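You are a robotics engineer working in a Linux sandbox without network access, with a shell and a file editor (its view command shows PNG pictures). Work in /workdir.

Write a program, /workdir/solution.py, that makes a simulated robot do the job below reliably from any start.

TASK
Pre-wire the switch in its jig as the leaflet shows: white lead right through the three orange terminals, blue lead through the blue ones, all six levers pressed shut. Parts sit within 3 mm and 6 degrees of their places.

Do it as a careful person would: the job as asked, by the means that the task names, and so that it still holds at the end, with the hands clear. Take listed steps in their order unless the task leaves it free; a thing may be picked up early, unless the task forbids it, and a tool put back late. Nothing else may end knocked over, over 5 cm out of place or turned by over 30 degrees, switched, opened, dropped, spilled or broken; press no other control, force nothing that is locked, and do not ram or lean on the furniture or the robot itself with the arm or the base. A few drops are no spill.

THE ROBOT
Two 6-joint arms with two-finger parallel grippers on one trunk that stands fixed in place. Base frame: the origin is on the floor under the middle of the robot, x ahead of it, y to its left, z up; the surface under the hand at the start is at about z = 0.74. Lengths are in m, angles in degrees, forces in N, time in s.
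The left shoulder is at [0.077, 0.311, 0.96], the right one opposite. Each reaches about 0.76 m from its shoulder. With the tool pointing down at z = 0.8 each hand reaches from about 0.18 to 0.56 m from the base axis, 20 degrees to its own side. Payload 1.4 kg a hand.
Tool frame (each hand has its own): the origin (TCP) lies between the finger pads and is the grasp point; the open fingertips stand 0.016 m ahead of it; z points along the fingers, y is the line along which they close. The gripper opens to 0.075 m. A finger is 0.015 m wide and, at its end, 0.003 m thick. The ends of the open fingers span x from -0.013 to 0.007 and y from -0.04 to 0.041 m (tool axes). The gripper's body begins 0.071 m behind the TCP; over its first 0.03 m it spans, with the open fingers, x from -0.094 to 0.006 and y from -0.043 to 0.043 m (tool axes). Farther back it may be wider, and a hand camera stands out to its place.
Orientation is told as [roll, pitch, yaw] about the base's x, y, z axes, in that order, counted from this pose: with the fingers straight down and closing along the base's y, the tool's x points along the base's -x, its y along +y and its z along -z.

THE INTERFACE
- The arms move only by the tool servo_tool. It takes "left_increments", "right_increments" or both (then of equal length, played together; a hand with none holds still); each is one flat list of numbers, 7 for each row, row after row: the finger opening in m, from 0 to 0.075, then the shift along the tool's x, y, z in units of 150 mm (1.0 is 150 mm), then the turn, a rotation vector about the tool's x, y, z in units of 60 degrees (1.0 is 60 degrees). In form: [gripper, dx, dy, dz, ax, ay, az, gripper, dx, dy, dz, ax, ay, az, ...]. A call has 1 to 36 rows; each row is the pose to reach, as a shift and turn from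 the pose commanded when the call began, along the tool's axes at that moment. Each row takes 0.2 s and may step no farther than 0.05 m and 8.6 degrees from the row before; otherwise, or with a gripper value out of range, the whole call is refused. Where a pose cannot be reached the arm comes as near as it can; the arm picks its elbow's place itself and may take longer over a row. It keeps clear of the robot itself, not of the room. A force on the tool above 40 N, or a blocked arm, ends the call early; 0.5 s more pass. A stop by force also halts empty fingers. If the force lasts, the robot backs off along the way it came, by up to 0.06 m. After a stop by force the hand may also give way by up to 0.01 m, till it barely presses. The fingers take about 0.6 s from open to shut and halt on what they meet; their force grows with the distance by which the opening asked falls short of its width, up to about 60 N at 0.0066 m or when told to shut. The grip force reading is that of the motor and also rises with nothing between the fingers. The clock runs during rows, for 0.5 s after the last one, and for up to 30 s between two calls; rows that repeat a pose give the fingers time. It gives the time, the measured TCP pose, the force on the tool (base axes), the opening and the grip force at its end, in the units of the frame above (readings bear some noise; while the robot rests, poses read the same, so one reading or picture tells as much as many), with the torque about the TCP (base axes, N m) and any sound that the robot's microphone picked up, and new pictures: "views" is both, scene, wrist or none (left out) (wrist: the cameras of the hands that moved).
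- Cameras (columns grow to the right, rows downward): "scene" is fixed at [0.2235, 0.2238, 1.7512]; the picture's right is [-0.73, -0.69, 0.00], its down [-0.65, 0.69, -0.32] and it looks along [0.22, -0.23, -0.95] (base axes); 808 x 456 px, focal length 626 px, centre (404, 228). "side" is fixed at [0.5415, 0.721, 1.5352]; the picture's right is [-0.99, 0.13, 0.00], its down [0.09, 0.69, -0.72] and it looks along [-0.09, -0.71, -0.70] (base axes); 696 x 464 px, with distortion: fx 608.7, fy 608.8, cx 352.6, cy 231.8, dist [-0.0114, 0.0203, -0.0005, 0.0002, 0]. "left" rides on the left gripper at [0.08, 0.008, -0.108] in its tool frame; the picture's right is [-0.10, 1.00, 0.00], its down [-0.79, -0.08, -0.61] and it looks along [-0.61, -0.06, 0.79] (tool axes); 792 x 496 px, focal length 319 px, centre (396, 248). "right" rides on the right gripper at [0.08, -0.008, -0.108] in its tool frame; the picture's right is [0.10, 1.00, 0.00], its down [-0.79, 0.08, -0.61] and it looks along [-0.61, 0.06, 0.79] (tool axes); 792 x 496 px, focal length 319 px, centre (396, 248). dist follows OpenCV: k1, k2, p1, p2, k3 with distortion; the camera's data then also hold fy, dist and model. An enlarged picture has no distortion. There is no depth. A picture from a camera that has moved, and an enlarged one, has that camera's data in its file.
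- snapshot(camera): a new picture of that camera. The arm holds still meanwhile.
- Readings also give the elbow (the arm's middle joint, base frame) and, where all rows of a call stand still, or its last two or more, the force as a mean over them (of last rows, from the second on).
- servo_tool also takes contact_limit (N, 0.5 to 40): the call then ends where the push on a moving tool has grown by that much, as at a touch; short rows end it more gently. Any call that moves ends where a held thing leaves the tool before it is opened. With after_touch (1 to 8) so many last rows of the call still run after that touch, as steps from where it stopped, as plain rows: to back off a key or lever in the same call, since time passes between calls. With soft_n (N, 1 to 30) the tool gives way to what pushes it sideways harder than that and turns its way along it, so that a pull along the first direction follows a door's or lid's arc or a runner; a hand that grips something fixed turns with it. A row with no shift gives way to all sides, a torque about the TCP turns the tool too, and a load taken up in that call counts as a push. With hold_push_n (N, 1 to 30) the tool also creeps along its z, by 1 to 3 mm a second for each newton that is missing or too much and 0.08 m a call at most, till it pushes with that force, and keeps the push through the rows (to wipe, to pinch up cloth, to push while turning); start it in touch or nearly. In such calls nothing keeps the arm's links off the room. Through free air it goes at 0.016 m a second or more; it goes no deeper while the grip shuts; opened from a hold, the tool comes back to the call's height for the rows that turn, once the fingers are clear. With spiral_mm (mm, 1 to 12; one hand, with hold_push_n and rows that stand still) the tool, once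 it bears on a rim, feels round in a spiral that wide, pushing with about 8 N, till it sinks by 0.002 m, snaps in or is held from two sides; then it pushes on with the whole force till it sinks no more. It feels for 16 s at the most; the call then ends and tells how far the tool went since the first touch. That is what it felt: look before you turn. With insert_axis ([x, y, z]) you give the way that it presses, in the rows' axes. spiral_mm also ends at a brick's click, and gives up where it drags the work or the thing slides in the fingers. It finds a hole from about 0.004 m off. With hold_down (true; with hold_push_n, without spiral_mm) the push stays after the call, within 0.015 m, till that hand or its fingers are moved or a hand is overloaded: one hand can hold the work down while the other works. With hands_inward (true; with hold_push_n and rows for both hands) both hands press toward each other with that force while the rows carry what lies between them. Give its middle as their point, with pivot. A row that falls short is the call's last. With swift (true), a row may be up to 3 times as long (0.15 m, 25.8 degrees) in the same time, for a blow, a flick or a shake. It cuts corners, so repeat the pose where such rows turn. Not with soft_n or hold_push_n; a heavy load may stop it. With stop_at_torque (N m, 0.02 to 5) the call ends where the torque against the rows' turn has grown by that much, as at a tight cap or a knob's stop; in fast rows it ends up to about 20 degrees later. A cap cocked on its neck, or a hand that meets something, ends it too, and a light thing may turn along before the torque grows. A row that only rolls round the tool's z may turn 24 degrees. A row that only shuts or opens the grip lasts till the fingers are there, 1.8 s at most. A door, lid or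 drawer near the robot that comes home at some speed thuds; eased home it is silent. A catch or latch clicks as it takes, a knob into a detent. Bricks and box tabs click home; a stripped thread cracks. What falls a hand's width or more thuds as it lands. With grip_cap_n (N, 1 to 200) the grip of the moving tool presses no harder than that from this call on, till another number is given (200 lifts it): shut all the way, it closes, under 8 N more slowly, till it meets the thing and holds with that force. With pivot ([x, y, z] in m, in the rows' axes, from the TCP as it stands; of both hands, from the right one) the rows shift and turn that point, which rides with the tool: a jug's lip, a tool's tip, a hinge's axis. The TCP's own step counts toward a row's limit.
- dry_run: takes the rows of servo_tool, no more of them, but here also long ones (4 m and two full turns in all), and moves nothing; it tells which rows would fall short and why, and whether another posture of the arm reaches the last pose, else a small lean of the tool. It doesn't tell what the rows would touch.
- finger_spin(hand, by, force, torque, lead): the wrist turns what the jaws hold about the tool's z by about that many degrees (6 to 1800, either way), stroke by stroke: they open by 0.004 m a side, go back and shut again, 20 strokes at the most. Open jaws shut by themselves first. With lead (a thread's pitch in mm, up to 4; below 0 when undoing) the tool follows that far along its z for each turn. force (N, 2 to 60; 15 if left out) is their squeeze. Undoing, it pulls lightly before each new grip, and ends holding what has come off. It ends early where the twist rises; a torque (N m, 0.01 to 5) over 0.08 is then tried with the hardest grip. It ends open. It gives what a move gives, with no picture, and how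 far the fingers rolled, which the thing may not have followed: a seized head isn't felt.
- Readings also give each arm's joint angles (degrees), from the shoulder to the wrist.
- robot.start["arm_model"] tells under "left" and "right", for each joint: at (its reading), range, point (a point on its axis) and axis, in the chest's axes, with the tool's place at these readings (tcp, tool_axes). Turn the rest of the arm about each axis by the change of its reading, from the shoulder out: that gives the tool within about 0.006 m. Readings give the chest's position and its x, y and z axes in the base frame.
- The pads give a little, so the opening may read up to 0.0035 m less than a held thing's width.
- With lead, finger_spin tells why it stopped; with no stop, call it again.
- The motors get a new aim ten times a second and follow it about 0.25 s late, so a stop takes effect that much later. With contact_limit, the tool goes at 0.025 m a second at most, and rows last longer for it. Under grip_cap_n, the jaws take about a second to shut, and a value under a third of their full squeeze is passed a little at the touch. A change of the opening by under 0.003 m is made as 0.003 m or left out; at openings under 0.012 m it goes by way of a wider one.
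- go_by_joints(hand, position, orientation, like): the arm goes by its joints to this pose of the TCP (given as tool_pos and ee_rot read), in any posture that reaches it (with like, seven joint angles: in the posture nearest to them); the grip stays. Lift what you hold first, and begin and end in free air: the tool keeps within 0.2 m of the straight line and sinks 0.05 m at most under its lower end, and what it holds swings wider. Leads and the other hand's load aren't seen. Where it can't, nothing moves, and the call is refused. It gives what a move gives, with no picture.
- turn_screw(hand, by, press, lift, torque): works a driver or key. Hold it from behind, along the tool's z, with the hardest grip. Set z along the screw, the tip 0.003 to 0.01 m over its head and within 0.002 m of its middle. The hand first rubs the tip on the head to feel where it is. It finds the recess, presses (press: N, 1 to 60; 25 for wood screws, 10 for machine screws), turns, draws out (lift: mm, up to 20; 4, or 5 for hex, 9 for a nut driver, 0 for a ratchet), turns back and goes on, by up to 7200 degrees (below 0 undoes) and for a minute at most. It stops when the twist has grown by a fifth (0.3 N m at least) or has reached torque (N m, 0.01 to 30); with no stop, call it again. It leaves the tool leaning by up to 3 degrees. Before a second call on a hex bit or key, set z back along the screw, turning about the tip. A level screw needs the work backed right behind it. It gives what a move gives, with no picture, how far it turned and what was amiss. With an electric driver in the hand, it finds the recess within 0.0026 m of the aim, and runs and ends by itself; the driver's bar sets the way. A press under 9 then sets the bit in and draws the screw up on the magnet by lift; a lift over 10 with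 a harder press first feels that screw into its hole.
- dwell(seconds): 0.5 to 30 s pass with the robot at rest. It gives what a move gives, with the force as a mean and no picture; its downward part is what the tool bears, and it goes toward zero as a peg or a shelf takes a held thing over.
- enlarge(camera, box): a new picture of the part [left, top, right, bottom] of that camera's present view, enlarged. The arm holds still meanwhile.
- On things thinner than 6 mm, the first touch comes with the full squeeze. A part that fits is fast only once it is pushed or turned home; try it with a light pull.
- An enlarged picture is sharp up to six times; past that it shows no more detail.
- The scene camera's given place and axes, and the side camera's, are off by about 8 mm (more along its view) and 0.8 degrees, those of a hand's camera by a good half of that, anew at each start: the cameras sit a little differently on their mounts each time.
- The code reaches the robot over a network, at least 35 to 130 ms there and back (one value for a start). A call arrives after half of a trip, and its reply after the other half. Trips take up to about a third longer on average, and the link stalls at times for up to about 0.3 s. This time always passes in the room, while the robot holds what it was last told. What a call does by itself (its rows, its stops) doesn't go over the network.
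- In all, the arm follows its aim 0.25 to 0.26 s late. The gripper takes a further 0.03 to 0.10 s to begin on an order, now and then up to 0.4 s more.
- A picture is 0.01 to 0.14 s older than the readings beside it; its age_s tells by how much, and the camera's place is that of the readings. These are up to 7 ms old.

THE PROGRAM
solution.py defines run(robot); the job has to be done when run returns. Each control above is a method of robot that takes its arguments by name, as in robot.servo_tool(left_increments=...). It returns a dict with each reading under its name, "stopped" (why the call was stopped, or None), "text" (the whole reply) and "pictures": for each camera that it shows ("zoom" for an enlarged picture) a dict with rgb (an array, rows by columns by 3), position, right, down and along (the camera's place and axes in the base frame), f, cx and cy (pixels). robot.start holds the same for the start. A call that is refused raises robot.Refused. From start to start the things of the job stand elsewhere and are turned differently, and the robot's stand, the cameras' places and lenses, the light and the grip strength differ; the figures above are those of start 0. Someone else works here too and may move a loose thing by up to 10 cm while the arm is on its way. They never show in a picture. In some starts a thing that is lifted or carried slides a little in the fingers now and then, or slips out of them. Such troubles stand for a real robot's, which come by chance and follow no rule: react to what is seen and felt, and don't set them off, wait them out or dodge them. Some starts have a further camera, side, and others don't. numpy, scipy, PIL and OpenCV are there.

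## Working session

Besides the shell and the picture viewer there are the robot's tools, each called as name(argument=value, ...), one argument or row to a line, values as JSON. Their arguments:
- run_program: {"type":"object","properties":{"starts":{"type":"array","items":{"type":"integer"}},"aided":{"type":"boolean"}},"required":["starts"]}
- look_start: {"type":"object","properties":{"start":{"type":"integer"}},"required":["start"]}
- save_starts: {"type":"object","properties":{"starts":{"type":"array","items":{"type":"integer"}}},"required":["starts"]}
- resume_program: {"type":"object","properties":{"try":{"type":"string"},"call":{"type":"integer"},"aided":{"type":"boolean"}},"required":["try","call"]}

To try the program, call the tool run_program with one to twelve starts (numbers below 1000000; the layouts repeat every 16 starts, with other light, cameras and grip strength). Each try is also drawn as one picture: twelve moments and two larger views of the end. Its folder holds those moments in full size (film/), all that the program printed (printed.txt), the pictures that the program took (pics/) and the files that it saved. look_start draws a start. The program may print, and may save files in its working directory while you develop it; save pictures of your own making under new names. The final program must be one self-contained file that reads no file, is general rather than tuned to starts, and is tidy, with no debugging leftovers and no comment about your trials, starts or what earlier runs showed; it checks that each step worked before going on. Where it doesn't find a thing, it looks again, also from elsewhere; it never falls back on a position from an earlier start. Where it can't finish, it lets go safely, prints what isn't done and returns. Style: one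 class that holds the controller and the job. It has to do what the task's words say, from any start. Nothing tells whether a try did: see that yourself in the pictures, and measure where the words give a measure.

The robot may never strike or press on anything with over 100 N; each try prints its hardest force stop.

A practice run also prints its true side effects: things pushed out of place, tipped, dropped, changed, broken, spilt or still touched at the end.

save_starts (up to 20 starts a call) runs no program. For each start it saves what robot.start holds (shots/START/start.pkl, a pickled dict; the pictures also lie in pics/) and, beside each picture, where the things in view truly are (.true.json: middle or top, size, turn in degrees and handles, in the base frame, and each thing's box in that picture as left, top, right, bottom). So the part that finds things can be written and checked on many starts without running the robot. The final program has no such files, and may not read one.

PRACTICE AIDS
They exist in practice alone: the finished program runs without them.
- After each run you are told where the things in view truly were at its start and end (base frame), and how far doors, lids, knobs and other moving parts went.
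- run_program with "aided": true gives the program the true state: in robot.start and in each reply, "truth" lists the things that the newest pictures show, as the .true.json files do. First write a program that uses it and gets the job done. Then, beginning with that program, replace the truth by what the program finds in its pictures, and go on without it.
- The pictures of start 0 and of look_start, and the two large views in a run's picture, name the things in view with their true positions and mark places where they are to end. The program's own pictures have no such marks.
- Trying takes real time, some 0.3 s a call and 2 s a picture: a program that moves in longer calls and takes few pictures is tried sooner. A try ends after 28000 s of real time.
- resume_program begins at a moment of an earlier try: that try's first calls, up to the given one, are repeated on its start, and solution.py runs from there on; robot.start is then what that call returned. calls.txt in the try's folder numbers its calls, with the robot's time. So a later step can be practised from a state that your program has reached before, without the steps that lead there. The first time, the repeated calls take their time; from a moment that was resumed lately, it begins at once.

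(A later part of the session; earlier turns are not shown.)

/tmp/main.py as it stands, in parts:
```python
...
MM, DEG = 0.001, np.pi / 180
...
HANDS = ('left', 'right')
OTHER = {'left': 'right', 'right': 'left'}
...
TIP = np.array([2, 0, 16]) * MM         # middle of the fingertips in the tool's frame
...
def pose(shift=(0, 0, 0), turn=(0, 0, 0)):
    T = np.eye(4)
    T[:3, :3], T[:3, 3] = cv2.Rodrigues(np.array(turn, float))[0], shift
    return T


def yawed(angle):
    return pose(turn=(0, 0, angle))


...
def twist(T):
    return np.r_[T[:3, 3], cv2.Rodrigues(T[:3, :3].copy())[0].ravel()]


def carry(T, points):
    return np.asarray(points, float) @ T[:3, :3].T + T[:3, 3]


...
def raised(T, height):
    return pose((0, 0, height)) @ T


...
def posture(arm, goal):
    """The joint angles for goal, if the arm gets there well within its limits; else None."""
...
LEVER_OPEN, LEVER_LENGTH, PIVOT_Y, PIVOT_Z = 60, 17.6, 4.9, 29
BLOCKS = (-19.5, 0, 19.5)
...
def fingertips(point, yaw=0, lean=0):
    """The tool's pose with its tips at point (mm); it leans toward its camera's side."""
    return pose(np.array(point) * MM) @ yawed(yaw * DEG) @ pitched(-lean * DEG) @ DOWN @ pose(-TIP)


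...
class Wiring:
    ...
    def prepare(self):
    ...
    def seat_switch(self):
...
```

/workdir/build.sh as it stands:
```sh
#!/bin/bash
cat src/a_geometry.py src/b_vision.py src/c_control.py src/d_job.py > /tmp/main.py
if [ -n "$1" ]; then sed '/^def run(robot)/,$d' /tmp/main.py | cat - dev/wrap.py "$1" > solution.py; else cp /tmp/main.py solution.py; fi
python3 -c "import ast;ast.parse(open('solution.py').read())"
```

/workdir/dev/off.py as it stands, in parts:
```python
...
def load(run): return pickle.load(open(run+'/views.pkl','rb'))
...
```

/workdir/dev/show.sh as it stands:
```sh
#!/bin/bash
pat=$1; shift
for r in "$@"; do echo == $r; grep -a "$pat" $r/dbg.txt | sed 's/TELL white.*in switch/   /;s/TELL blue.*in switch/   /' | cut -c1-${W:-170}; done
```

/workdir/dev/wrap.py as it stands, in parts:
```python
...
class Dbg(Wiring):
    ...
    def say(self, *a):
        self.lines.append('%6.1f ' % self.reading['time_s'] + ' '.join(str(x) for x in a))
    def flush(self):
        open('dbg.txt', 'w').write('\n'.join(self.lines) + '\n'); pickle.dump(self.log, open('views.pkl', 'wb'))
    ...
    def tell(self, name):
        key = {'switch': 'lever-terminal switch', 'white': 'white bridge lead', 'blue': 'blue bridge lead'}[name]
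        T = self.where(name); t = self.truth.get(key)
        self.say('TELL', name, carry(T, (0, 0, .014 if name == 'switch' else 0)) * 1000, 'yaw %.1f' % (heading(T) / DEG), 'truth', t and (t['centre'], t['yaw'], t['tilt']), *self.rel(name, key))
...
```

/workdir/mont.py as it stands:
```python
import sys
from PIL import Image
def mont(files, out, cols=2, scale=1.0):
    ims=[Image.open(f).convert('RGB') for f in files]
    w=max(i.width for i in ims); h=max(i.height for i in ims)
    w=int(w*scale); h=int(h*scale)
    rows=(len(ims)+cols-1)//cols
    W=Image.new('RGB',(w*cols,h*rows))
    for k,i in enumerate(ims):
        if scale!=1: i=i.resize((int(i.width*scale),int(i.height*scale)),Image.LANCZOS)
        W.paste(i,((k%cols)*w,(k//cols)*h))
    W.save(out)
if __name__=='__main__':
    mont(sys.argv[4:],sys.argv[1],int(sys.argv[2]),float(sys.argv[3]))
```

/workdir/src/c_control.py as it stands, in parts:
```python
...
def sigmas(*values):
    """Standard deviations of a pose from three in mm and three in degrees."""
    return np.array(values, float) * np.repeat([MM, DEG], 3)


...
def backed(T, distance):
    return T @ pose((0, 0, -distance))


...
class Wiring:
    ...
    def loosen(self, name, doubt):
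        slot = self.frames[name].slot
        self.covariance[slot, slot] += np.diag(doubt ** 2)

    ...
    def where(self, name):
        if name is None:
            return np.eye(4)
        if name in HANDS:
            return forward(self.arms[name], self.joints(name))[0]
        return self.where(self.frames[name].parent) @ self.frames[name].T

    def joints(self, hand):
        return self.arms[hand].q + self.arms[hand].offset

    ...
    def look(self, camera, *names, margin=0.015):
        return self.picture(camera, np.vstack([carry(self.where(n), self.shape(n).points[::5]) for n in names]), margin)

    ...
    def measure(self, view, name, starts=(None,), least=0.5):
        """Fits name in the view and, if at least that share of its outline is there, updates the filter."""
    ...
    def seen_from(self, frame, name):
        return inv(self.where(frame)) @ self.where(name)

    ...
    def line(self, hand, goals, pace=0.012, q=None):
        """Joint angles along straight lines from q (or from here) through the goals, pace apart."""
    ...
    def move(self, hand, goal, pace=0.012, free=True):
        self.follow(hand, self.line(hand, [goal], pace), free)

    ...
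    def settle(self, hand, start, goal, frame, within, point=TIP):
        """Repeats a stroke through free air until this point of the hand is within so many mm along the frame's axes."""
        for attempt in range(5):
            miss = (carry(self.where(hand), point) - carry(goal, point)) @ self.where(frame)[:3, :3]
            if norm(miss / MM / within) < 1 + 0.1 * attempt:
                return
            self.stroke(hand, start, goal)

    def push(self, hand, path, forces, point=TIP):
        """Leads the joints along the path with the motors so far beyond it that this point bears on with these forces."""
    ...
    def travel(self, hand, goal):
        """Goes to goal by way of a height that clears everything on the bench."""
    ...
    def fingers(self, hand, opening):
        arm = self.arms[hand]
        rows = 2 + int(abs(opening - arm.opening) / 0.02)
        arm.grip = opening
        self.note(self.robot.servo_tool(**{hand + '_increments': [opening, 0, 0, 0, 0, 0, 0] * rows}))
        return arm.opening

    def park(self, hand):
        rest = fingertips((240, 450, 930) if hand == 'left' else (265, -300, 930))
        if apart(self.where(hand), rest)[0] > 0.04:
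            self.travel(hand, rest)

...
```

run_program(
  starts=[3],
  aided=true,
)

```text
start 3: the program ran to its end; ended at 268 s after 223 calls; force stops 0; side effects: none; picture: runs/024_start3/film.png
truly, at the start (base frame, m): lever-terminal switch middle [0.497, 0.184, 0.754], turned -147.0 degrees; white bridge lead middle [0.502, -0.19, 0.765], turned -90.0 degrees; blue bridge lead middle [0.458, -0.19, 0.765], turned -90.0 degrees; first blue terminal lever middle [0.475, 0.182, 0.776], turned to 60.0 degrees (shut 0.0, open 60.0); first orange terminal lever middle [0.486, 0.166, 0.776], turned to 60.0 degrees (shut 0.0, open 60.0); second blue terminal lever middle [0.492, 0.192, 0.776], turned to 60.0 degrees (shut 0.0, open 60.0); second orange terminal lever middle [0.502, 0.177, 0.776], turned to 60.0 degrees (shut 0.0, open 60.0); third blue terminal lever middle [0.508, 0.203, 0.776], turned to 60.0 degrees (shut 0.0, open 60.0); third orange terminal lever middle [0.518, 0.187, 0.776], turned to 60.0 degrees (shut 0.0, open 60.0); cream switch module middle [0.47, 0.28, 0.757], turned -90.0 degrees; white socket module middle [0.47, 0.335, 0.757], turned -90.0 degrees
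truly, at the end (base frame, m): lever-terminal switch middle [0.525, 0.0, 0.772], turned -89.0 degrees; white bridge lead middle [0.502, -0.19, 0.765], turned -90.0 degrees; blue bridge lead middle [0.458, -0.19, 0.765], turned -90.0 degrees; third blue terminal lever middle [0.515, 0.019, 0.794], turned to 59.9 degrees (shut 0.0, open 60.0); second blue terminal lever middle [0.515, -0.001, 0.794], turned to 59.9 degrees (shut 0.0, open 60.0); first blue terminal lever middle [0.516, -0.02, 0.794], turned to 60.0 degrees (shut 0.0, open 60.0); third orange terminal lever middle [0.534, 0.019, 0.794], turned to 60.0 degrees (shut 0.0, open 60.0); second orange terminal lever middle [0.534, 0.0, 0.794], turned to 60.0 degrees (shut 0.0, open 60.0); first orange terminal lever middle [0.534, -0.02, 0.794], turned to 60.0 degrees (shut 0.0, open 60.0); cream switch module middle [0.47, 0.28, 0.757], turned -90.0 degrees; yellow pigtail middle [0.598, 0.286, 0.788], turned -90.0 degrees; grey bell push module middle [0.47, 0.39, 0.757], turned -90.0 degrees; white pigtail middle [0.562, 0.318, 0.788], turned -90.0 degrees; white socket module middle [0.47, 0.335, 0.757], turned -90.0 degrees; black pigtail middle [0.598, 0.318, 0.788], turned -90.0 degrees; brown pigtail middle [0.562, 0.352, 0.788], turned -90.0 degrees
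truly, parts that move: first blue terminal lever turns from 0 (shut) to 60 (open) degrees: 60 at the start, 60 to 60 on the way, 60 at the end; first orange terminal lever turns from 0 (shut) to 60 (open) degrees: 60 at the start, 51.4 to 60 on the way, 60 at the end; second blue terminal lever turns from 0 (shut) to 60 (open) degrees: 60 at the start, 44.4 to 60 on the way, 59.9 at the end; second orange terminal lever turns from 0 (shut) to 60 (open) degrees: 60 at the start, 45.1 to 60 on the way, 60 at the end; third blue terminal lever turns from 0 (shut) to 60 (open) degrees: 60 at the start, 38.9 to 60 on the way, 59.9 at the end; third orange terminal lever turns from 0 (shut) to 60 (open) degrees: 60 at the start, 38.7 to 60 on the way, 60 at the end
```

```bash
cd /workdir && W=200 dev/show.sh " ST \|REPLY\|presser\|MISHAP" runs/024_start3
```

```text
== runs/024_start3
 104.5 presser right 44 3.422628359771444
 126.4 ST down tip [18.51 11.34 38.25] lean 44.3 F [-0.8  0.1 -0.6] w 14.6 [60.0, 60.0, 60.0] [0.525, 0.0, 0.772] 0
 127.8 ST grip tip [19.34 11.83 38.26] lean 44.3 F [-0.5 -0.6 -0.4] w 9.8 [60.0, 60.0, 60.0] [0.525, 0.0, 0.772] 0
 129.7 ST load tip [16.86  6.41 33.07] lean 43.4 F [ 0.3   1.55 14.09] w 9.8 [60.0, 60.0, 60.0] [0.525, 0.0, 0.772] 0
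 131.1 ST turn 3 tip [18.56  8.5  33.28] lean 40.5 F [ 0.9  -0.18  8.  ] w 9.8 [57.0, 60.0, 60.0] [0.525, 0.0, 0.772] 0
 132.4 ST turn 6 tip [19.19 10.16 33.25] lean 37.8 F [ 0.09 -0.87  9.6 ] w 9.8 [56.4, 60.0, 60.0] [0.525, 0.0, 0.772] 2
 133.7 ST turn 9 tip [19.52  9.45 32.55] lean 34.9 F [0.4  0.33 8.7 ] w 9.8 [51.4, 60.0, 60.0] [0.525, 0.0, 0.772] 0
 135.5 ST unload tip [17.43 14.49 38.03] lean 36.4 F [-0.3   0.41  1.5 ] w 9.8 [58.9, 60.0, 60.0] [0.526, 0.001, 0.774] 7
 136.8 ST open tip [18.4  13.7  37.43] lean 36.1 F [-0.  -0.5 -0.9] w 14.8 [59.8, 59.9, 60.0] [0.526, 0.001, 0.772] 0
 138.8 ST off tip [17.33 -3.47 63.91] lean 36.3 F [0.2 0.  0.4] w 14.8 [59.8, 59.9, 60.0] [0.525, 0.0, 0.772] 0
 149.7 ST down tip [-0.97 10.72 37.27] lean 44.0 F [ 0.5 -0.7 -0.6] w 14.8 [59.8, 59.9, 60.0] [0.525, 0.0, 0.772] 0
 151.0 ST grip tip [-0.76 10.82 37.37] lean 44.0 F [0.3 0.3 0.4] w 9.8 [59.8, 60.0, 60.0] [0.525, 0.001, 0.772] 0
 153.0 ST load tip [-2.99  5.07 31.8 ] lean 43.1 F [ 0.    1.17 12.29] w 9.8 [59.9, 60.0, 60.0] [0.525, 0.001, 0.772] 0
 154.3 ST turn 3 tip [-1.03  7.46 32.49] lean 40.1 F [ 1.2  -0.34  9.7 ] w 9.8 [59.9, 56.7, 60.0] [0.525, 0.001, 0.772] 0
 155.7 ST turn 6 tip [-0.81  8.66 32.43] lean 37.1 F [ 1.1  -0.54  9.2 ] w 9.8 [59.9, 54.8, 60.0] [0.525, 0.001, 0.772] 1
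 157.0 ST turn 9 tip [-0.48  8.28 31.95] lean 34.3 F [0.6  0.05 8.1 ] w 9.8 [59.9, 51.2, 60.0] [0.525, 0.001, 0.772] 0
 158.3 ST turn 12 tip [-0.49  8.94 31.78] lean 31.2 F [ 1.2  -0.64  9.5 ] w 9.8 [59.9, 47.9, 60.0] [0.525, 0.001, 0.772] 0
 159.8 ST turn 15 tip [-0.29  9.06 31.18] lean 28.4 F [ 0.8  -0.55  8.  ] w 9.8 [59.9, 45.1, 60.0] [0.525, 0.001, 0.772] 0
 161.5 ST unload tip [-1.67 11.8  34.98] lean 29.1 F [ 0.4  -0.18  3.1 ] w 9.8 [60.0, 45.7, 60.0] [0.525, 0.001, 0.772] 1
 162.8 ST open tip [-2.07 11.8  35.28] lean 29.1 F [ 0.5  -0.19  1.3 ] w 14.8 [59.9, 60.0, 60.0] [0.526, 0.0, 0.772] 0
 164.8 ST off tip [-3.64 -2.   64.6 ] lean 29.4 F [-0.2   1.3  -0.31] w 14.8 [59.9, 60.0, 60.0] [0.526, 0.0, 0.772] 0
 176.3 ST down tip [-20.46  11.21  37.69] lean 44.0 F [-0.2  0.1  0.5] w 14.8 [59.9, 60.0, 60.0] [0.525, 0.0, 0.772] 0
 177.6 ST grip tip [-20.51  11.04  37.81] lean 44.0 F [-0.5 -0.7 -0.1] w 9.8 [59.9, 60.0, 60.0] [0.525, 0.001, 0.772] 1
 179.6 ST load tip [-21.93   5.84  32.36] lean 43.3 F [ 0.62  2.67 12.68] w 9.8 [60.0, 60.0, 60.0] [0.525, 0.0, 0.772] 0
 180.9 ST turn 3 tip [-20.21   8.19  32.74] lean 40.2 F [0.6  0.15 8.8 ] w 9.8 [60.0, 60.0, 56.6] [0.525, 0.001, 0.772] 1
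 182.2 ST turn 6 tip [-20.31   8.92  32.69] lean 37.4 F [ 1.9  -0.85  9.5 ] w 9.8 [60.0, 60.0, 53.7] [0.525, 0.0, 0.772] 1
 183.7 ST turn 9 tip [-20.28   8.51  32.15] lean 34.1 F [ 1.9  -1.05  9.41] w 9.8 [60.0, 60.0, 50.5] [0.525, 0.0, 0.772] 0
 185.0 ST turn 12 tip [-20.38   9.26  31.88] lean 31.0 F [ 0.9  -0.25  8.8 ] w 9.8 [60.0, 60.0, 47.3] [0.525, 0.0, 0.772] 0
 186.4 ST turn 15 tip [-20.41   9.85  31.77] lean 28.0 F [ 1.8  -1.25  9.51] w 9.8 [60.0, 60.0, 44.3] [0.525, 0.0, 0.772] 0
 187.9 ST turn 18 tip [-20.6   9.8  31.4] lean 24.7 F [ 1.9  -0.46  8.5 ] w 9.8 [60.0, 60.0, 41.2] [0.525, 0.0, 0.772] 0
 189.4 ST turn 21 tip [-20.43  10.5   31.12] lean 22.3 F [1.1  0.15 8.5 ] w 9.8 [60.0, 60.0, 38.7] [0.525, 0.0, 0.772] 0
 190.9 ST unload tip [-20.91  13.23  34.6 ] lean 23.0 F [ 1.59 -2.61 -0.68] w 9.8 [60.0, 60.0, 41.3] [0.525, 0.001, 0.774] 2
 192.3 REPLY ['heard: click']
 192.3 ST open tip [-21.64  15.69  41.79] lean 23.6 F [ 2.99 -2.61 -0.09] w 14.8 [60.0, 60.0, 60.0] [0.522, -0.001, 0.776] 13
 194.2 ST off tip [-21.64   4.69  71.25] lean 24.0 F [-0.6  0.1 -0.1] w 14.8 [60.0, 60.0, 59.9] [0.521, 0.0, 0.776] 14
 194.2 presser right 24 2.600645028357787
 208.8 ST down tip [20.64 -9.72 36.7 ] lean 23.7 F [ 0.    1.   -0.21] w 14.8 [60.0, 60.0, 60.0] [0.521, 0.0, 0.776] 14
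 210.3 ST grip tip [20.31 -9.69 36.9 ] lean 23.8 F [-0.8   0.81  0.6 ] w 9.8 [60.0, 60.0, 60.0] [0.521, -0.001, 0.776] 14
 212.0 ST load tip [21.54 -6.93 33.24] lean 24.3 F [-0.61 -2.32 12.81] w 9.8 [60.0, 60.0, 60.0] [0.524, 0.0, 0.775] 13
 213.4 ST turn 3 tip [20.12 -8.58 33.88] lean 27.3 F [-0.89  2.05  6.79] w 9.8 [60.0, 60.0, 60.0] [0.525, 0.0, 0.774] 10
 214.7 ST turn 6 tip [19.37 -9.37 32.88] lean 30.2 F [-2.09  1.74  4.89] w 9.8 [60.0, 60.0, 60.0] [0.525, -0.001, 0.774] 7
 216.2 ST turn 9 tip [20.06 -9.72 31.78] lean 33.3 F [-2.1   0.25  6.1 ] w 9.8 [60.0, 60.0, 60.0] [0.525, -0.001, 0.773] 4
 217.8 ST unload tip [19.73 -9.37 32.39] lean 33.5 F [ 0.8  -1.    0.41] w 9.8 [60.0, 60.0, 60.0] [0.525, -0.001, 0.773] 4
 219.2 ST open tip [19.92 -9.59 32.48] lean 33.4 F [ 0.1  -0.9   0.81] w 14.8 [60.0, 60.0, 60.0] [0.525, 0.0, 0.772] 0
 221.1 ST off tip [ 19.21 -25.9   59.41] lean 33.5 F [-0.9  0.3 -0.3] w 14.8 [60.0, 60.0, 60.0] [0.524, -0.001, 0.772] 0
 227.9 ST down tip [-0.62 -9.44 37.11] lean 24.1 F [-0.6   0.11  0.3 ] w 14.8 [60.0, 60.0, 60.0] [0.524, -0.001, 0.772] 0
 229.2 ST grip tip [-0.52 -9.44 37.31] lean 24.1 F [-0.9   1.01  1.29] w 9.8 [60.0, 59.9, 60.0] [0.525, 0.0, 0.772] 0
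 230.9 ST load tip [ 1.9  -9.08 34.05] lean 23.9 F [-1.11 -1.69 12.61] w 9.8 [60.0, 59.9, 60.0] [0.525, 0.0, 0.772] 0
 232.3 ST turn 3 tip [ -0.46 -10.21  35.71] lean 27.2 F [-0.99  1.66  7.19] w 9.8 [60.0, 56.7, 60.0] [0.525, 0.0, 0.772] 0
 233.6 ST turn 6 tip [  0.73 -10.09  35.55] lean 30.2 F [-1.6   1.16  6.19] w 9.8 [60.0, 53.6, 60.0] [0.525, 0.0, 0.772] 0
 235.0 ST turn 9 tip [ -0.17 -10.97  35.22] lean 33.1 F [-1.99  1.76  6.29] w 9.8 [60.0, 50.8, 60.0] [0.525, 0.0, 0.772] 0
 236.3 ST turn 12 tip [  0.1  -11.62  34.86] lean 36.2 F [-1.5   0.66  7.09] w 9.8 [60.0, 47.6, 60.0] [0.525, 0.0, 0.772] 0
 237.8 ST turn 15 tip [ -0.11 -12.07  34.4 ] lean 39.0 F [-2.2   0.86  6.29] w 9.8 [60.0, 44.5, 60.0] [0.525, 0.0, 0.772] 0
 239.5 ST unload tip [ -0.35 -11.28  35.77] lean 39.7 F [ 0.7 -0.5  0.8] w 9.8 [60.0, 44.4, 60.0] [0.525, 0.0, 0.772] 0
 240.8 ST open tip [  1.03 -12.38  35.08] lean 39.3 F [ 0.7   0.7  -0.01] w 14.8 [60.0, 60.0, 60.0] [0.524, 0.0, 0.772] 0
 242.8 ST off tip [  0.66 -30.88  61.89] lean 39.7 F [-0.7  0.2 -0.6] w 14.8 [60.0, 60.0, 60.0] [0.524, -0.001, 0.772] 0
 250.1 ST down tip [-19.49 -10.06  36.13] lean 24.1 F [ 1.29 -1.4   0.61] w 14.8 [60.0, 60.0, 60.0] [0.524, -0.001, 0.772] 0
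 251.4 ST grip tip [-19.83  -9.65  36.42] lean 24.1 F [ 1.4  -0.11  0.2 ] w 9.8 [60.0, 60.0, 59.9] [0.525, 0.0, 0.772] 0
 253.2 ST load tip [-17.99  -9.13  33.26] lean 24.1 F [-2.31 -2.68 13.32] w 9.8 [60.0, 60.0, 59.7] [0.525, 0.0, 0.772] 0
 254.5 ST turn 3 tip [-18.98  -9.96  34.93] lean 27.2 F [-1.59  0.97  7.29] w 9.8 [60.0, 60.0, 56.6] [0.525, 0.0, 0.772] 0
 255.8 ST turn 6 tip [-19.39 -10.96  34.77] lean 30.1 F [-1.6   0.37  7.  ] w 9.8 [60.0, 60.0, 53.7] [0.525, 0.0, 0.772] 0
 257.2 ST turn 9 tip [-19.38 -11.36  34.56] lean 33.1 F [-1.1   0.76  6.79] w 9.8 [60.0, 60.0, 50.7] [0.525, 0.0, 0.772] 0
 258.5 ST turn 12 tip [-19.37 -11.77  34.  ] lean 36.0 F [-1.1  -0.04  6.5 ] w 9.8 [60.0, 60.0, 47.8] [0.525, 0.0, 0.772] 0
 259.9 ST turn 15 tip [-19.29 -12.49  33.88] lean 38.9 F [-2.   -0.44  6.2 ] w 9.8 [60.0, 60.0, 44.9] [0.525, 0.0, 0.772] 0
 261.4 ST turn 18 tip [-19.08 -12.55  33.46] lean 42.1 F [-1.6   0.66  6.1 ] w 9.8 [60.0, 60.0, 41.7] [0.525, 0.0, 0.772] 0
 262.8 ST turn 21 tip [-19.4  -13.14  33.2 ] lean 44.8 F [-1.9  -0.23  7.  ] w 9.8 [60.0, 60.0, 38.9] [0.525, 0.0, 0.772] 0
 264.3 ST unload tip [-20.06 -12.47  34.4 ] lean 45.0 F [ 0.29 -1.09  1.01] w 9.8 [60.0, 60.0, 38.9] [0.525, 0.0, 0.772] 0
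 265.4 REPLY ['heard: click']
 265.4 ST open tip [-20.14 -12.24  34.62] lean 45.1 F [-0.  -0.2  0. ] w 14.8 [60.0, 59.9, 60.0] [0.525, -0.001, 0.772] 0
 267.4 ST off tip [-21.45 -33.91  57.75] lean 45.2 F [ 1.4 -0.4  0.4] w 14.8 [60.0, 59.9, 59.9] [0.525, 0.0, 0.772] 0
```

```bash
cd /workdir && grep -a -n "^ 19[0-9]\.\|^ 20[0-9]\." runs/024_start3/dbg.txt | cut -c1-200; ls runs/024_start3/v*.jpg | wc -l; grep -n " 18[89]\.\| 19[0-5]\." runs/024_start3/calls.txt | cut -c1-400
```

```text
73: 190.9 ST unload tip [-20.91  13.23  34.6 ] lean 23.0 F [ 1.59 -2.61 -0.68] w 9.8 [60.0, 60.0, 41.3] [0.525, 0.001, 0.774] 2
74: 192.3 REPLY ['heard: click']
75: 192.3 ST open tip [-21.64  15.69  41.79] lean 23.6 F [ 2.99 -2.61 -0.09] w 14.8 [60.0, 60.0, 60.0] [0.522, -0.001, 0.776] 13
76: 194.2 ST off tip [-21.64   4.69  71.25] lean 24.0 F [-0.6  0.1 -0.1] w 14.8 [60.0, 60.0, 59.9] [0.521, 0.0, 0.776] 14
77: 194.2 presser right 24 2.600645028357787
78: 198.2 v60 right camera jig OK share 0.92 n 465 inn [-0.11 -1.35 -1.04 -0.23 -0.16  0.22] sig [3.34 3.29 3.57 0.49 0.45 0.47] chi 0.7
79: 198.2 v60 right camera switch FAIL share 0.23 n 93 inn [ 0.88  0.08  1.28 -0.07  0.03  1.18] sig [1.07 1.56 1.22 0.29 0.28 1.03] chi 2.0
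80: 206.4 v61 right camera jig OK share 0.90 n 458 inn [ 0.52  0.94  0.57  0.05  0.09 -0.17] sig [1.44 1.69 1.89 0.26 0.24 0.26] chi 0.9
81: 206.4 v61 right camera switch FAIL share 0.26 n 85 inn [ 0.97  1.6   1.81 -0.55 -0.09  0.96] sig [1.06 1.48 1.04 0.29 0.28 1.03] chi 4.1
82: 208.8 ST down tip [20.64 -9.72 36.7 ] lean 23.7 F [ 0.    1.   -0.21] w 14.8 [60.0, 60.0, 60.0] [0.521, 0.0, 0.776] 14
98
133:133 188.0 s enlarge
134:134 189.4 s servo_tool
135:135 189.5 s enlarge
136:136 190.9 s servo_tool
137:137 191.0 s enlarge
138:138 192.3 s servo_tool
139:139 192.4 s enlarge
140:140 194.2 s servo_tool
141:141 194.3 s enlarge
142:142 195.4 s servo_tool
```

```bash
cd /workdir && python3 mont.py /tmp/m.png 2 0.9 runs/024_start3/v05{6,7,8,9}.jpg runs/024_start3/v06{0,1}.jpg
```

```text
(no output)
```

View /tmp/m.png

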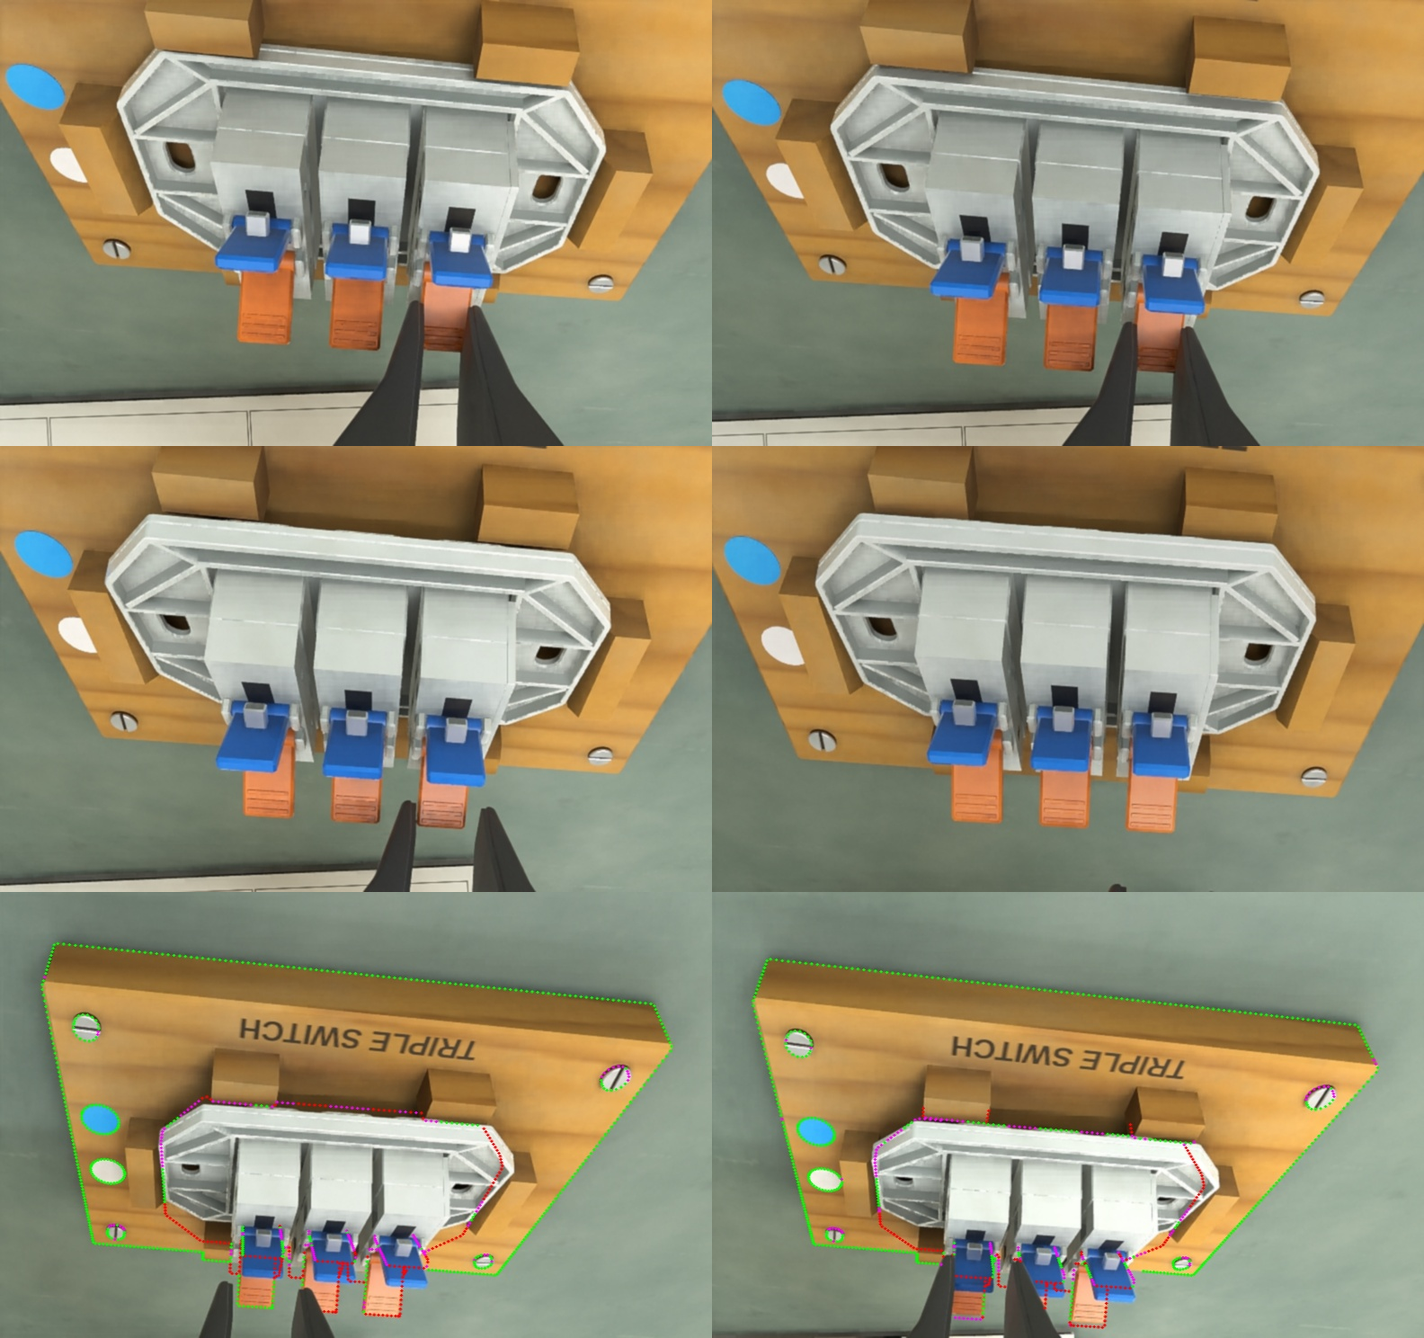

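```bash
cd /workdir && ./build.sh && cat > dev/reach.py <<'E'
import pickle, json, glob, sys
exec(open('/tmp/main.py').read())
np.set_printoptions(precision=1, suppress=True, linewidth=200)
for s in range(16):
    st = pickle.load(open(f'shots/{s}/start.pkl', 'rb')); w = Wiring(Record(start=st))
    tr = {t['name']: t for t in json.load(open(glob.glob(f'shots/{s}/pics/*scene.true.json')[0]))}
    rack = np.mean([tr[k]['centre'] for k in ('white bridge lead', 'blue bridge lead')], 0)
    jig = np.r_[rack[:2] + [.05, .19], .758]; S = pose(jig) @ yawed(-np.pi / 2)
    out = []
    for side in (1, -1):
        for hand in HANDS:
            ok = []
            for lean in range(-10, 76, 2):
                qs = [posture(w.arms[hand], S @ fingertips((x, 12 * side, 37), 90, lean)) for x in BLOCKS[::2]]
                if all(q is not None for q in qs): ok.append((lean, min(q[2] for q in qs) / DEG))
            out.append('%s%+d %s' % (hand[0], side, ok and (ok[0][0], next((l for l, e in ok if e > 45), None), ok[-1][0])))
    print(s, jig[:2] * 1000, out)
print(w.arms['right'].limits / DEG)
E
python3 dev/reach.py
```

```text
Traceback (most recent call last):
  File "/workdir/dev/reach.py", line 6, in <module>
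    tr = {t['name']: t for t in json.load(open(glob.glob(f'shots/{s}/pics/*scene.true.json')[0]))}
          ~^^^^^^^^
TypeError: string indices must be integers, not 'str'
```

```bash
cd /workdir && sed -i "s/true.json')\[0\]))}/true.json')[0]))['things']}/" dev/reach.py && python3 dev/reach.py
```

```text
0 [480.  50.] ['l+1 (8, 12, 74)', 'r+1 (26, 28, 74)', 'l-1 (4, 6, 74)', 'r-1 (20, 24, 74)']
1 [480. -50.] ['l+1 (26, 28, 74)', 'r+1 (8, 12, 74)', 'l-1 (20, 24, 74)', 'r-1 (4, 6, 74)']
2 [ 480. -100.] ['l+1 (38, 40, 74)', 'r+1 (2, 6, 74)', 'l-1 (32, 36, 74)', 'r-1 (-2, 0, 74)']
3 [530.   0.] ['l+1 (26, 30, 74)', 'r+1 (26, 30, 74)', 'l-1 (22, 24, 74)', 'r-1 (22, 24, 74)']
4 [530.  50.] ['l+1 (20, 22, 74)', 'r+1 (36, 40, 74)', 'l-1 (14, 18, 74)', 'r-1 (32, 34, 74)']
5 [480.   0.] ['l+1 (16, 20, 74)', 'r+1 (16, 20, 74)', 'l-1 (12, 14, 74)', 'r-1 (12, 14, 74)']
6 [530.   0.] ['l+1 (26, 30, 74)', 'r+1 (26, 30, 74)', 'l-1 (22, 24, 74)', 'r-1 (22, 24, 74)']
7 [530. -50.] ['l+1 (36, 40, 74)', 'r+1 (20, 22, 74)', 'l-1 (32, 34, 74)', 'r-1 (14, 18, 74)']
8 [530. 100.] ['l+1 (14, 16, 74)', 'r+1 (48, 50, 74)', 'l-1 (8, 12, 74)', 'r-1 (42, 46, 74)']
9 [480. 100.] ['l+1 (2, 6, 74)', 'r+1 (38, 40, 74)', 'l-1 (-2, 0, 74)', 'r-1 (32, 36, 74)']
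10 [480.   0.] ['l+1 (16, 20, 74)', 'r+1 (16, 20, 74)', 'l-1 (12, 14, 74)', 'r-1 (12, 14, 74)']
11 [480.   0.] ['l+1 (16, 20, 74)', 'r+1 (16, 20, 74)', 'l-1 (12, 14, 74)', 'r-1 (12, 14, 74)']
12 [480. -50.] ['l+1 (26, 28, 74)', 'r+1 (8, 12, 74)', 'l-1 (20, 24, 74)', 'r-1 (4, 6, 74)']
13 [530. -50.] ['l+1 (36, 38, 74)', 'r+1 (20, 22, 74)', 'l-1 (30, 34, 74)', 'r-1 (14, 18, 74)']
14 [480.   0.] ['l+1 (16, 20, 74)', 'r+1 (16, 20, 74)', 'l-1 (12, 14, 74)', 'r-1 (12, 14, 74)']
15 [530.   0.] ['l+1 (26, 30, 74)', 'r+1 (26, 30, 74)', 'l-1 (22, 24, 74)', 'r-1 (22, 24, 74)']
[[-140.  165.]
 [ -80.  110.]
 [  35.  167.]
 [ -81.   81.]
 [  10.  170.]
 [-111.  111.]]
```

```bash
cd /workdir && cat > dev/x10.py <<'E'
def run(robot):
    w = Dbg(robot)
    def state(tag, hand, side):
        w.look(hand, 'switch'); s = w.truth['lever-terminal switch']; r = w.reading
        T = w.seen_from('switch', hand)
        w.say('ST', tag, 'tip', carry(T, TIP) * 1000, 'lean %.1f' % (np.arctan2(T[1, 2], -T[2, 2]) / DEG), 'F', np.array(r[hand + '_contact_force']) @ w.where('switch')[:3, :3], 'w %.1f' % (w.arms[hand].opening * 1000), [k['now'] for n, k in sorted(w.truth.items()) if ('orange t' if side > 0 else 'blue t') in n], s['centre'], s['tilt'])
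    try:
        w.prepare(); w.seat_switch(); w.tell('switch'); w.say('in jig', twist(w.frames['switch'].T) * U)
        for side, turns in ((1, (36, 32, 28)), (-1, (34, 30, 26))):
          def grasp(x, lean): return pose(np.array([x, PIVOT_Y * side, PIVOT_Z]) * MM) @ fingertips((0, 6.5 * side, 11.3), 90, lean) @ pose((0, 0, (3 if side > 0 else 4.5) * MM))
          least, hand = min((next((l for l in range(0, 60, 2) if all(posture(w.arms[h], w.where('switch') @ fingertips((x, 10 * side + 5, 38), 90, l)) is not None for x in BLOCKS[::2])), 99), h) for h in HANDS)
          arm = w.arms[hand]; w.say('presser', hand, least); w.park(OTHER[hand]); w.fingers(hand, 0.015)
          for k, x in enumerate(BLOCKS[::-1] if hand == 'right' else BLOCKS):
            lean = least + turns[k] if side > 0 else least + 2
            def at(back): return w.where('switch') @ backed(grasp(x, lean), back * MM)
            if k == 0: w.travel(hand, at(40))
            else: w.move(hand, at(40))
            view = w.look(hand, 'jig'); w.measure(view, 'jig'); w.loosen('switch', sigmas(1, 1, .2, .2, .2, 1)); w.measure(view, 'switch')
            w.settle(hand, at(35), at(12), 'switch', (1, 2, 2))
            view = w.look(hand, 'jig'); w.measure(view, 'jig'); w.measure(view, 'switch')
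            w.settle(hand, at(35), at(12), 'switch', (1, 2, 2))
            w.move(hand, at(0), .004, False); state('down', hand, side)
            w.fingers(hand, 0)
            S = w.where('switch'); T0 = w.where(hand); q = w.joints(hand)
            P = S @ pose(np.array([x, PIVOT_Y * side, PIVOT_Z]) * MM)
            f = 9 * S[:3, :3] @ [0, -side * np.sin(15 * DEG), -np.cos(15 * DEG)]
            path = w.line(hand, [P @ pose(turn=(-side * b * DEG, 0, 0)) @ inv(P) @ T0 for b in range(2, turns[k] + 1, 2)], q=q)
            w.push(hand, [q] * 3 + path, np.outer([.3, .6, .8] + [1] * len(path), f)); state('turn %d' % turns[k], hand, side)
            w.push(hand, [path[-1]] * 4, np.outer([.8, .6, .4, .3], f)); state('unload', hand, side)
            w.fingers(hand, 0.015); state('open', hand, side)
            w.move(hand, raised(backed(w.where(hand), .03), 0.01), free=False); state('off', hand, side)
            now = w.truth['%s %s terminal lever' % (['first', 'second', 'third'][BLOCKS[::-1].index(x)], 'orange' if side > 0 else 'blue')]['now']
            w.levers[side, x] = round(now)
    except Mishap as e: w.say('MISHAP', e)
    finally: w.flush()
E
./build.sh dev/x10.py
```

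```text
(no output)
```

run_program(
  starts=[5,3],
  aided=true,
)

```text
start 5: the program ran to its end; ended at 248 s after 159 calls; force stops 0; side effects: none; picture: runs/025_start5/film.png
truly, at the start (base frame, m): lever-terminal switch middle [0.423, 0.184, 0.754], turned 98.0 degrees; white bridge lead middle [0.452, -0.19, 0.765], turned -90.0 degrees; blue bridge lead middle [0.408, -0.19, 0.765], turned -90.0 degrees; third orange terminal lever middle [0.416, 0.163, 0.776], turned to 60.0 degrees (shut 0.0, open 60.0); second orange terminal lever middle [0.414, 0.183, 0.776], turned to 60.0 degrees (shut 0.0, open 60.0); third blue terminal lever middle [0.435, 0.166, 0.776], turned to 60.0 degrees (shut 0.0, open 60.0); first orange terminal lever middle [0.411, 0.202, 0.776], turned to 60.0 degrees (shut 0.0, open 60.0); second blue terminal lever middle [0.432, 0.185, 0.776], turned to 60.0 degrees (shut 0.0, open 60.0); first blue terminal lever middle [0.43, 0.205, 0.776], turned to 60.0 degrees (shut 0.0, open 60.0); cream switch module middle [0.42, 0.28, 0.757], turned -90.0 degrees; triple switch leaflet middle [0.65, -0.135, 0.873], turned -90.0 degrees; white socket module middle [0.42, 0.335, 0.757], turned -90.0 degrees; white pigtail middle [0.512, 0.318, 0.788], turned -90.0 degrees; yellow pigtail middle [0.548, 0.286, 0.788], turned -90.0 degrees; black pigtail middle [0.548, 0.318, 0.788], turned -90.0 degrees; brown pigtail middle [0.512, 0.352, 0.788], turned -90.0 degrees
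truly, at the end (base frame, m): lever-terminal switch middle [0.475, 0.0, 0.772], turned -91.0 degrees; white bridge lead middle [0.452, -0.19, 0.765], turned -90.0 degrees; blue bridge lead middle [0.408, -0.19, 0.765], turned -90.0 degrees; third blue terminal lever middle [0.466, 0.019, 0.794], turned to 60.0 degrees (shut 0.0, open 60.0); second blue terminal lever middle [0.466, 0.0, 0.794], turned to 59.8 degrees (shut 0.0, open 60.0); first blue terminal lever middle [0.465, -0.02, 0.794], turned to 60.0 degrees (shut 0.0, open 60.0); third orange terminal lever middle [0.485, 0.019, 0.794], turned to 60.0 degrees (shut 0.0, open 60.0); second orange terminal lever middle [0.489, -0.001, 0.787], turned to -0.0 degrees (shut 0.0, open 60.0); first orange terminal lever middle [0.488, -0.02, 0.787], turned to -0.0 degrees (shut 0.0, open 60.0); triple switch leaflet middle [0.65, -0.135, 0.873], turned -90.0 degrees; grey bell push module middle [0.42, 0.39, 0.757], turned -90.0 degrees; cream switch module middle [0.42, 0.28, 0.757], turned -90.0 degrees; white socket module middle [0.42, 0.335, 0.757], turned -90.0 degrees; yellow pigtail middle [0.548, 0.286, 0.788], turned -90.0 degrees; white pigtail middle [0.512, 0.318, 0.788], turned -90.0 degrees; red pigtail middle [0.511, 0.384, 0.788], turned -90.0 degrees
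truly, parts that move: third orange terminal lever turns from 0 (shut) to 60 (open) degrees: 60 at the start, 31.7 to 60 on the way, 60 at the end; second orange terminal lever turns from 0 (shut) to 60 (open) degrees: 60 at the start, -0 to 60 on the way, -0 at the end; third blue terminal lever turns from 0 (shut) to 60 (open) degrees: 60 at the start, 33.4 to 60 on the way, 60 at the end; first orange terminal lever turns from 0 (shut) to 60 (open) degrees: 60 at the start, 0 to 60 on the way, -0 at the end; second blue terminal lever turns from 0 (shut) to 60 (open) degrees: 60 at the start, 36.4 to 60 on the way, 59.8 at the end; first blue terminal lever turns from 0 (shut) to 60 (open) degrees: 60 at the start, 35.2 to 60 on the way, 60 at the end

start 3: the program ran to its end; ended at 152 s after 79 calls; force stops 0; side effects: none; picture: runs/025_start3/film.png
truly, at the start (base frame, m): lever-terminal switch middle [0.497, 0.184, 0.754], turned -147.0 degrees; white bridge lead middle [0.502, -0.19, 0.765], turned -90.0 degrees; blue bridge lead middle [0.458, -0.19, 0.765], turned -90.0 degrees; first blue terminal lever middle [0.475, 0.182, 0.776], turned to 60.0 degrees (shut 0.0, open 60.0); first orange terminal lever middle [0.486, 0.166, 0.776], turned to 60.0 degrees (shut 0.0, open 60.0); second blue terminal lever middle [0.492, 0.192, 0.776], turned to 60.0 degrees (shut 0.0, open 60.0); second orange terminal lever middle [0.502, 0.177, 0.776], turned to 60.0 degrees (shut 0.0, open 60.0); third blue terminal lever middle [0.508, 0.203, 0.776], turned to 60.0 degrees (shut 0.0, open 60.0); third orange terminal lever middle [0.518, 0.187, 0.776], turned to 60.0 degrees (shut 0.0, open 60.0); cream switch module middle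 [0.47, 0.28, 0.757], turned -90.0 degrees; white socket module middle [0.47, 0.335, 0.757], turned -90.0 degrees
truly, at the end (base frame, m): lever-terminal switch middle [0.525, 0.0, 0.772], turned -90.0 degrees; white bridge lead middle [0.502, -0.19, 0.765], turned -90.0 degrees; blue bridge lead middle [0.458, -0.19, 0.765], turned -90.0 degrees; first blue terminal lever middle [0.516, -0.02, 0.794], turned to 59.9 degrees (shut 0.0, open 60.0); second blue terminal lever middle [0.516, -0.001, 0.794], turned to 60.0 degrees (shut 0.0, open 60.0); second orange terminal lever middle [0.535, 0.0, 0.794], turned to 59.8 degrees (shut 0.0, open 60.0); first orange terminal lever middle [0.539, -0.02, 0.787], turned to 0.0 degrees (shut 0.0, open 60.0); third blue terminal lever middle [0.516, 0.019, 0.794], turned to 60.0 degrees (shut 0.0, open 60.0); third orange terminal lever middle [0.534, 0.019, 0.794], turned to 60.0 degrees (shut 0.0, open 60.0); triple switch leaflet middle [0.805, -0.13, 0.873], turned -77.0 degrees; grey bell push module middle [0.47, 0.39, 0.757], turned -90.0 degrees; cream switch module middle [0.47, 0.28, 0.757], turned -90.0 degrees; white socket module middle [0.47, 0.335, 0.757], turned -90.0 degrees; yellow pigtail middle [0.598, 0.286, 0.788], turned -90.0 degrees; white pigtail middle [0.562, 0.318, 0.788], turned -90.0 degrees; black pigtail middle [0.598, 0.318, 0.788], turned -90.0 degrees
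truly, parts that move: first blue terminal lever turns from 0 (shut) to 60 (open) degrees: 60 at the start, 59.6 to 60 on the way, 59.9 at the end; first orange terminal lever turns from 0 (shut) to 60 (open) degrees: 60 at the start, 0 to 60 on the way, 0 at the end; second blue terminal lever turns from 0 (shut) to 60 (open) degrees: 60 at the start, 60 to 60 on the way, 60 at the end; second orange terminal lever turns from 0 (shut) to 60 (open) degrees: 60 at the start, 59.8 to 60 on the way, 59.8 at the end; third blue terminal lever turns from 0 (shut) to 60 (open) degrees: 60 at the start, 60 to 60 on the way, 60 at the end; third orange terminal lever turns from 0 (shut) to 60 (open) degrees: 60 at the start, 60 to 60 on the way, 60 at the end
```

```bash
cd /workdir && W=200 dev/show.sh " ST \|REPLY\|presser\|MISHAP" runs/025_start*
```

```text
== runs/025_start3
 118.1 presser right 26
 140.3 ST down tip [19.93 13.14 38.17] lean 62.0 F [-0.2 -0.2 -0.2] w 15.1 [60.0, 60.0, 60.0] [0.524, -0.001, 0.772] 0
 146.8 ST turn 36 tip [19.87 12.82 27.36] lean 25.2 F [0.88 0.4  8.7 ] w 9.8 [23.6, 60.0, 60.0] [0.524, 0.0, 0.772] 0
 148.4 ST unload tip [17.8  14.25 29.25] lean 25.6 F [-0.12  0.    6.3 ] w 9.8 [23.5, 60.0, 60.0] [0.524, 0.0, 0.772] 0
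 149.7 REPLY ['heard: click']
 149.7 ST open tip [18.18 10.67 25.13] lean 24.6 F [-0.41  1.    4.6 ] w 16.0 [0.0, 59.8, 60.0] [0.524, 0.0, 0.772] 0
 151.7 REPLY ['stopped in row 6 (right hand): the held thing left the tool; the commanded pose is now the measured one']
 151.7 MISHAP stopped in row 6 (right hand): the held thing left the tool; the commanded pose is now the measured one
== runs/025_start5
 110.1 presser right 14
 124.0 ST down tip [19.46 13.92 38.65] lean 50.1 F [ 0.2  0.1 -0.5] w 15.4 [60.0, 60.0, 60.0] [0.475, -0.001, 0.772] 0
 130.4 ST turn 36 tip [19.41 14.79 28.87] lean 13.5 F [0.27 0.71 7.9 ] w 9.7 [24.1, 60.0, 60.0] [0.475, 0.0, 0.772] 0
 132.0 ST unload tip [18.28 15.37 30.03] lean 13.7 F [ 1.18 -1.69  4.51] w 9.7 [24.0, 60.0, 60.0] [0.475, 0.0, 0.772] 0
 133.3 REPLY ['heard: click']
 133.3 ST open tip [18.97 12.46 27.44] lean 13.0 F [-0.11  1.6   3.2 ] w 14.9 [0.1, 59.8, 60.0] [0.474, -0.001, 0.772] 0
 135.7 ST off tip [19.5   6.03 65.04] lean 13.0 F [ 0.5 -1.3 -0.1] w 14.7 [0.1, 59.9, 60.0] [0.474, -0.001, 0.772] 0
 145.6 ST down tip [ 0.06 13.78 38.27] lean 46.0 F [ 0.3 -0.  -0.6] w 14.7 [0.1, 59.9, 60.0] [0.474, -0.001, 0.772] 0
 151.6 ST turn 32 tip [-0.   14.74 28.72] lean 13.4 F [ 0.67 -0.05  8.5 ] w 9.7 [0.0, 26.6, 60.0] [0.474, 0.0, 0.772] 0
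 153.2 ST unload tip [-1.86 15.33 30.07] lean 13.6 F [-0.82  2.45  7.38] w 9.7 [0.0, 26.6, 60.0] [0.474, 0.0, 0.772] 0
 154.6 REPLY ['heard: click']
 154.6 ST open tip [-0.75 12.84 27.7 ] lean 13.0 F [-0.91  1.33  4.49] w 14.7 [-0.0, -0.0, 60.0] [0.474, 0.0, 0.772] 0
 157.0 ST off tip [-1.29  7.44 67.46] lean 13.4 F [0.5 0.8 1. ] w 14.7 [-0.0, 0.0, 60.0] [0.474, 0.0, 0.772] 0
 166.7 ST down tip [-19.76  13.74  38.28] lean 42.2 F [ 0.1  -1.71 -0.69] w 14.7 [-0.0, 0.0, 60.0] [0.474, 0.0, 0.772] 0
 172.3 ST turn 28 tip [-21.71  14.01  30.33] lean 13.3 F [ 0.69 -0.34  8.  ] w 9.7 [-0.0, 0.0, 31.7] [0.474, 0.0, 0.772] 0
 173.8 ST unload tip [-22.37  14.95  31.47] lean 13.7 F [-0.81  0.26  7.9 ] w 9.7 [-0.0, -0.0, 31.8] [0.474, 0.0, 0.772] 0
 175.5 REPLY ['heard: click']
 175.5 ST open tip [-20.91  11.12  27.42] lean 13.0 F [-1.51  1.75  5.58] w 14.9 [-0.0, -0.0, 60.0] [0.474, 0.0, 0.772] 0
 177.9 ST off tip [-19.98   5.85  65.26] lean 13.0 F [-1.2   0.5  -0.01] w 14.7 [-0.0, -0.0, 60.0] [0.474, -0.001, 0.772] 0
 177.9 presser right 8
 192.4 ST down tip [ 19.76 -11.47  34.03] lean 9.7 F [ 0.1 -0.5 -0.2] w 14.7 [60.0, 60.0, 60.0] [0.474, -0.001, 0.772] 0
 198.4 ST turn 34 tip [ 20.13 -16.11  29.73] lean 42.7 F [-1.72 -0.87  6.8 ] w 9.7 [35.3, 60.0, 60.0] [0.474, 0.0, 0.774] 9
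 199.9 ST unload tip [ 20.13 -15.92  29.46] lean 43.0 F [ 1.37 -2.88  6.42] w 9.7 [35.2, 60.0, 60.0] [0.474, 0.0, 0.774] 9
 201.1 REPLY ['heard: click']
 201.1 ST open tip [ 19.71 -13.88  29.78] lean 43.5 F [ 0.88 -1.18  4.91] w 14.8 [60.0, 60.0, 60.0] [0.476, -0.001, 0.772] 0
 203.5 ST off tip [ 16.94 -31.38  65.3 ] lean 44.1 F [-1.59  1.1  -1.01] w 14.7 [60.0, 60.0, 60.0] [0.475, -0.001, 0.772] 0
 217.4 ST down tip [ -0.62 -10.33  36.98] lean 10.2 F [ 0.89 -1.31 -0.4 ] w 14.7 [60.0, 60.0, 60.0] [0.475, -0.001, 0.772] 0
 223.0 ST turn 30 tip [  0.22 -16.15  33.09] lean 39.7 F [-1.52 -0.58  7.6 ] w 9.7 [60.0, 36.5, 60.0] [0.475, 0.0, 0.773] 6
 224.6 ST unload tip [  0.22 -15.92  32.5 ] lean 39.8 F [ 0.66 -3.09  7.31] w 9.7 [60.0, 36.4, 60.0] [0.475, 0.0, 0.773] 6
 226.1 REPLY ['heard: click']
 226.1 ST open tip [  0.9  -15.97  29.72] lean 39.7 F [ 0.17 -2.59  5.  ] w 14.9 [60.0, 60.0, 60.0] [0.475, 0.0, 0.772] 0
 228.3 ST off tip [  0.09 -32.66  65.14] lean 40.0 F [-0.7   0.41  0.2 ] w 14.7 [60.0, 60.0, 60.0] [0.475, 0.0, 0.772] 0
 237.7 ST down tip [-18.42 -11.24  36.48] lean 10.0 F [ 1.4 -1.3 -0.1] w 14.7 [60.0, 60.0, 59.7] [0.475, -0.001, 0.772] 0
 242.9 ST turn 26 tip [-18.23 -14.68  32.04] lean 36.0 F [-0.72 -0.2   7.  ] w 9.7 [60.0, 60.0, 33.5] [0.475, -0.001, 0.772] 0
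 244.4 ST unload tip [-18.25 -14.68  31.54] lean 36.0 F [ 0.29 -2.2   5.9 ] w 9.7 [60.0, 60.0, 33.4] [0.475, -0.001, 0.772] 0
 245.8 REPLY ['heard: click']
 245.8 ST open tip [-17.73 -16.06  28.76] lean 35.7 F [-0.01 -0.2   5.5 ] w 14.8 [60.0, 59.8, 60.0] [0.475, -0.001, 0.772] 0
 248.0 ST off tip [-16.64 -33.8   61.86] lean 35.6 F [ 0.2  0.3 -0.6] w 14.7 [60.0, 59.8, 60.0] [0.475, 0.0, 0.772] 0
```

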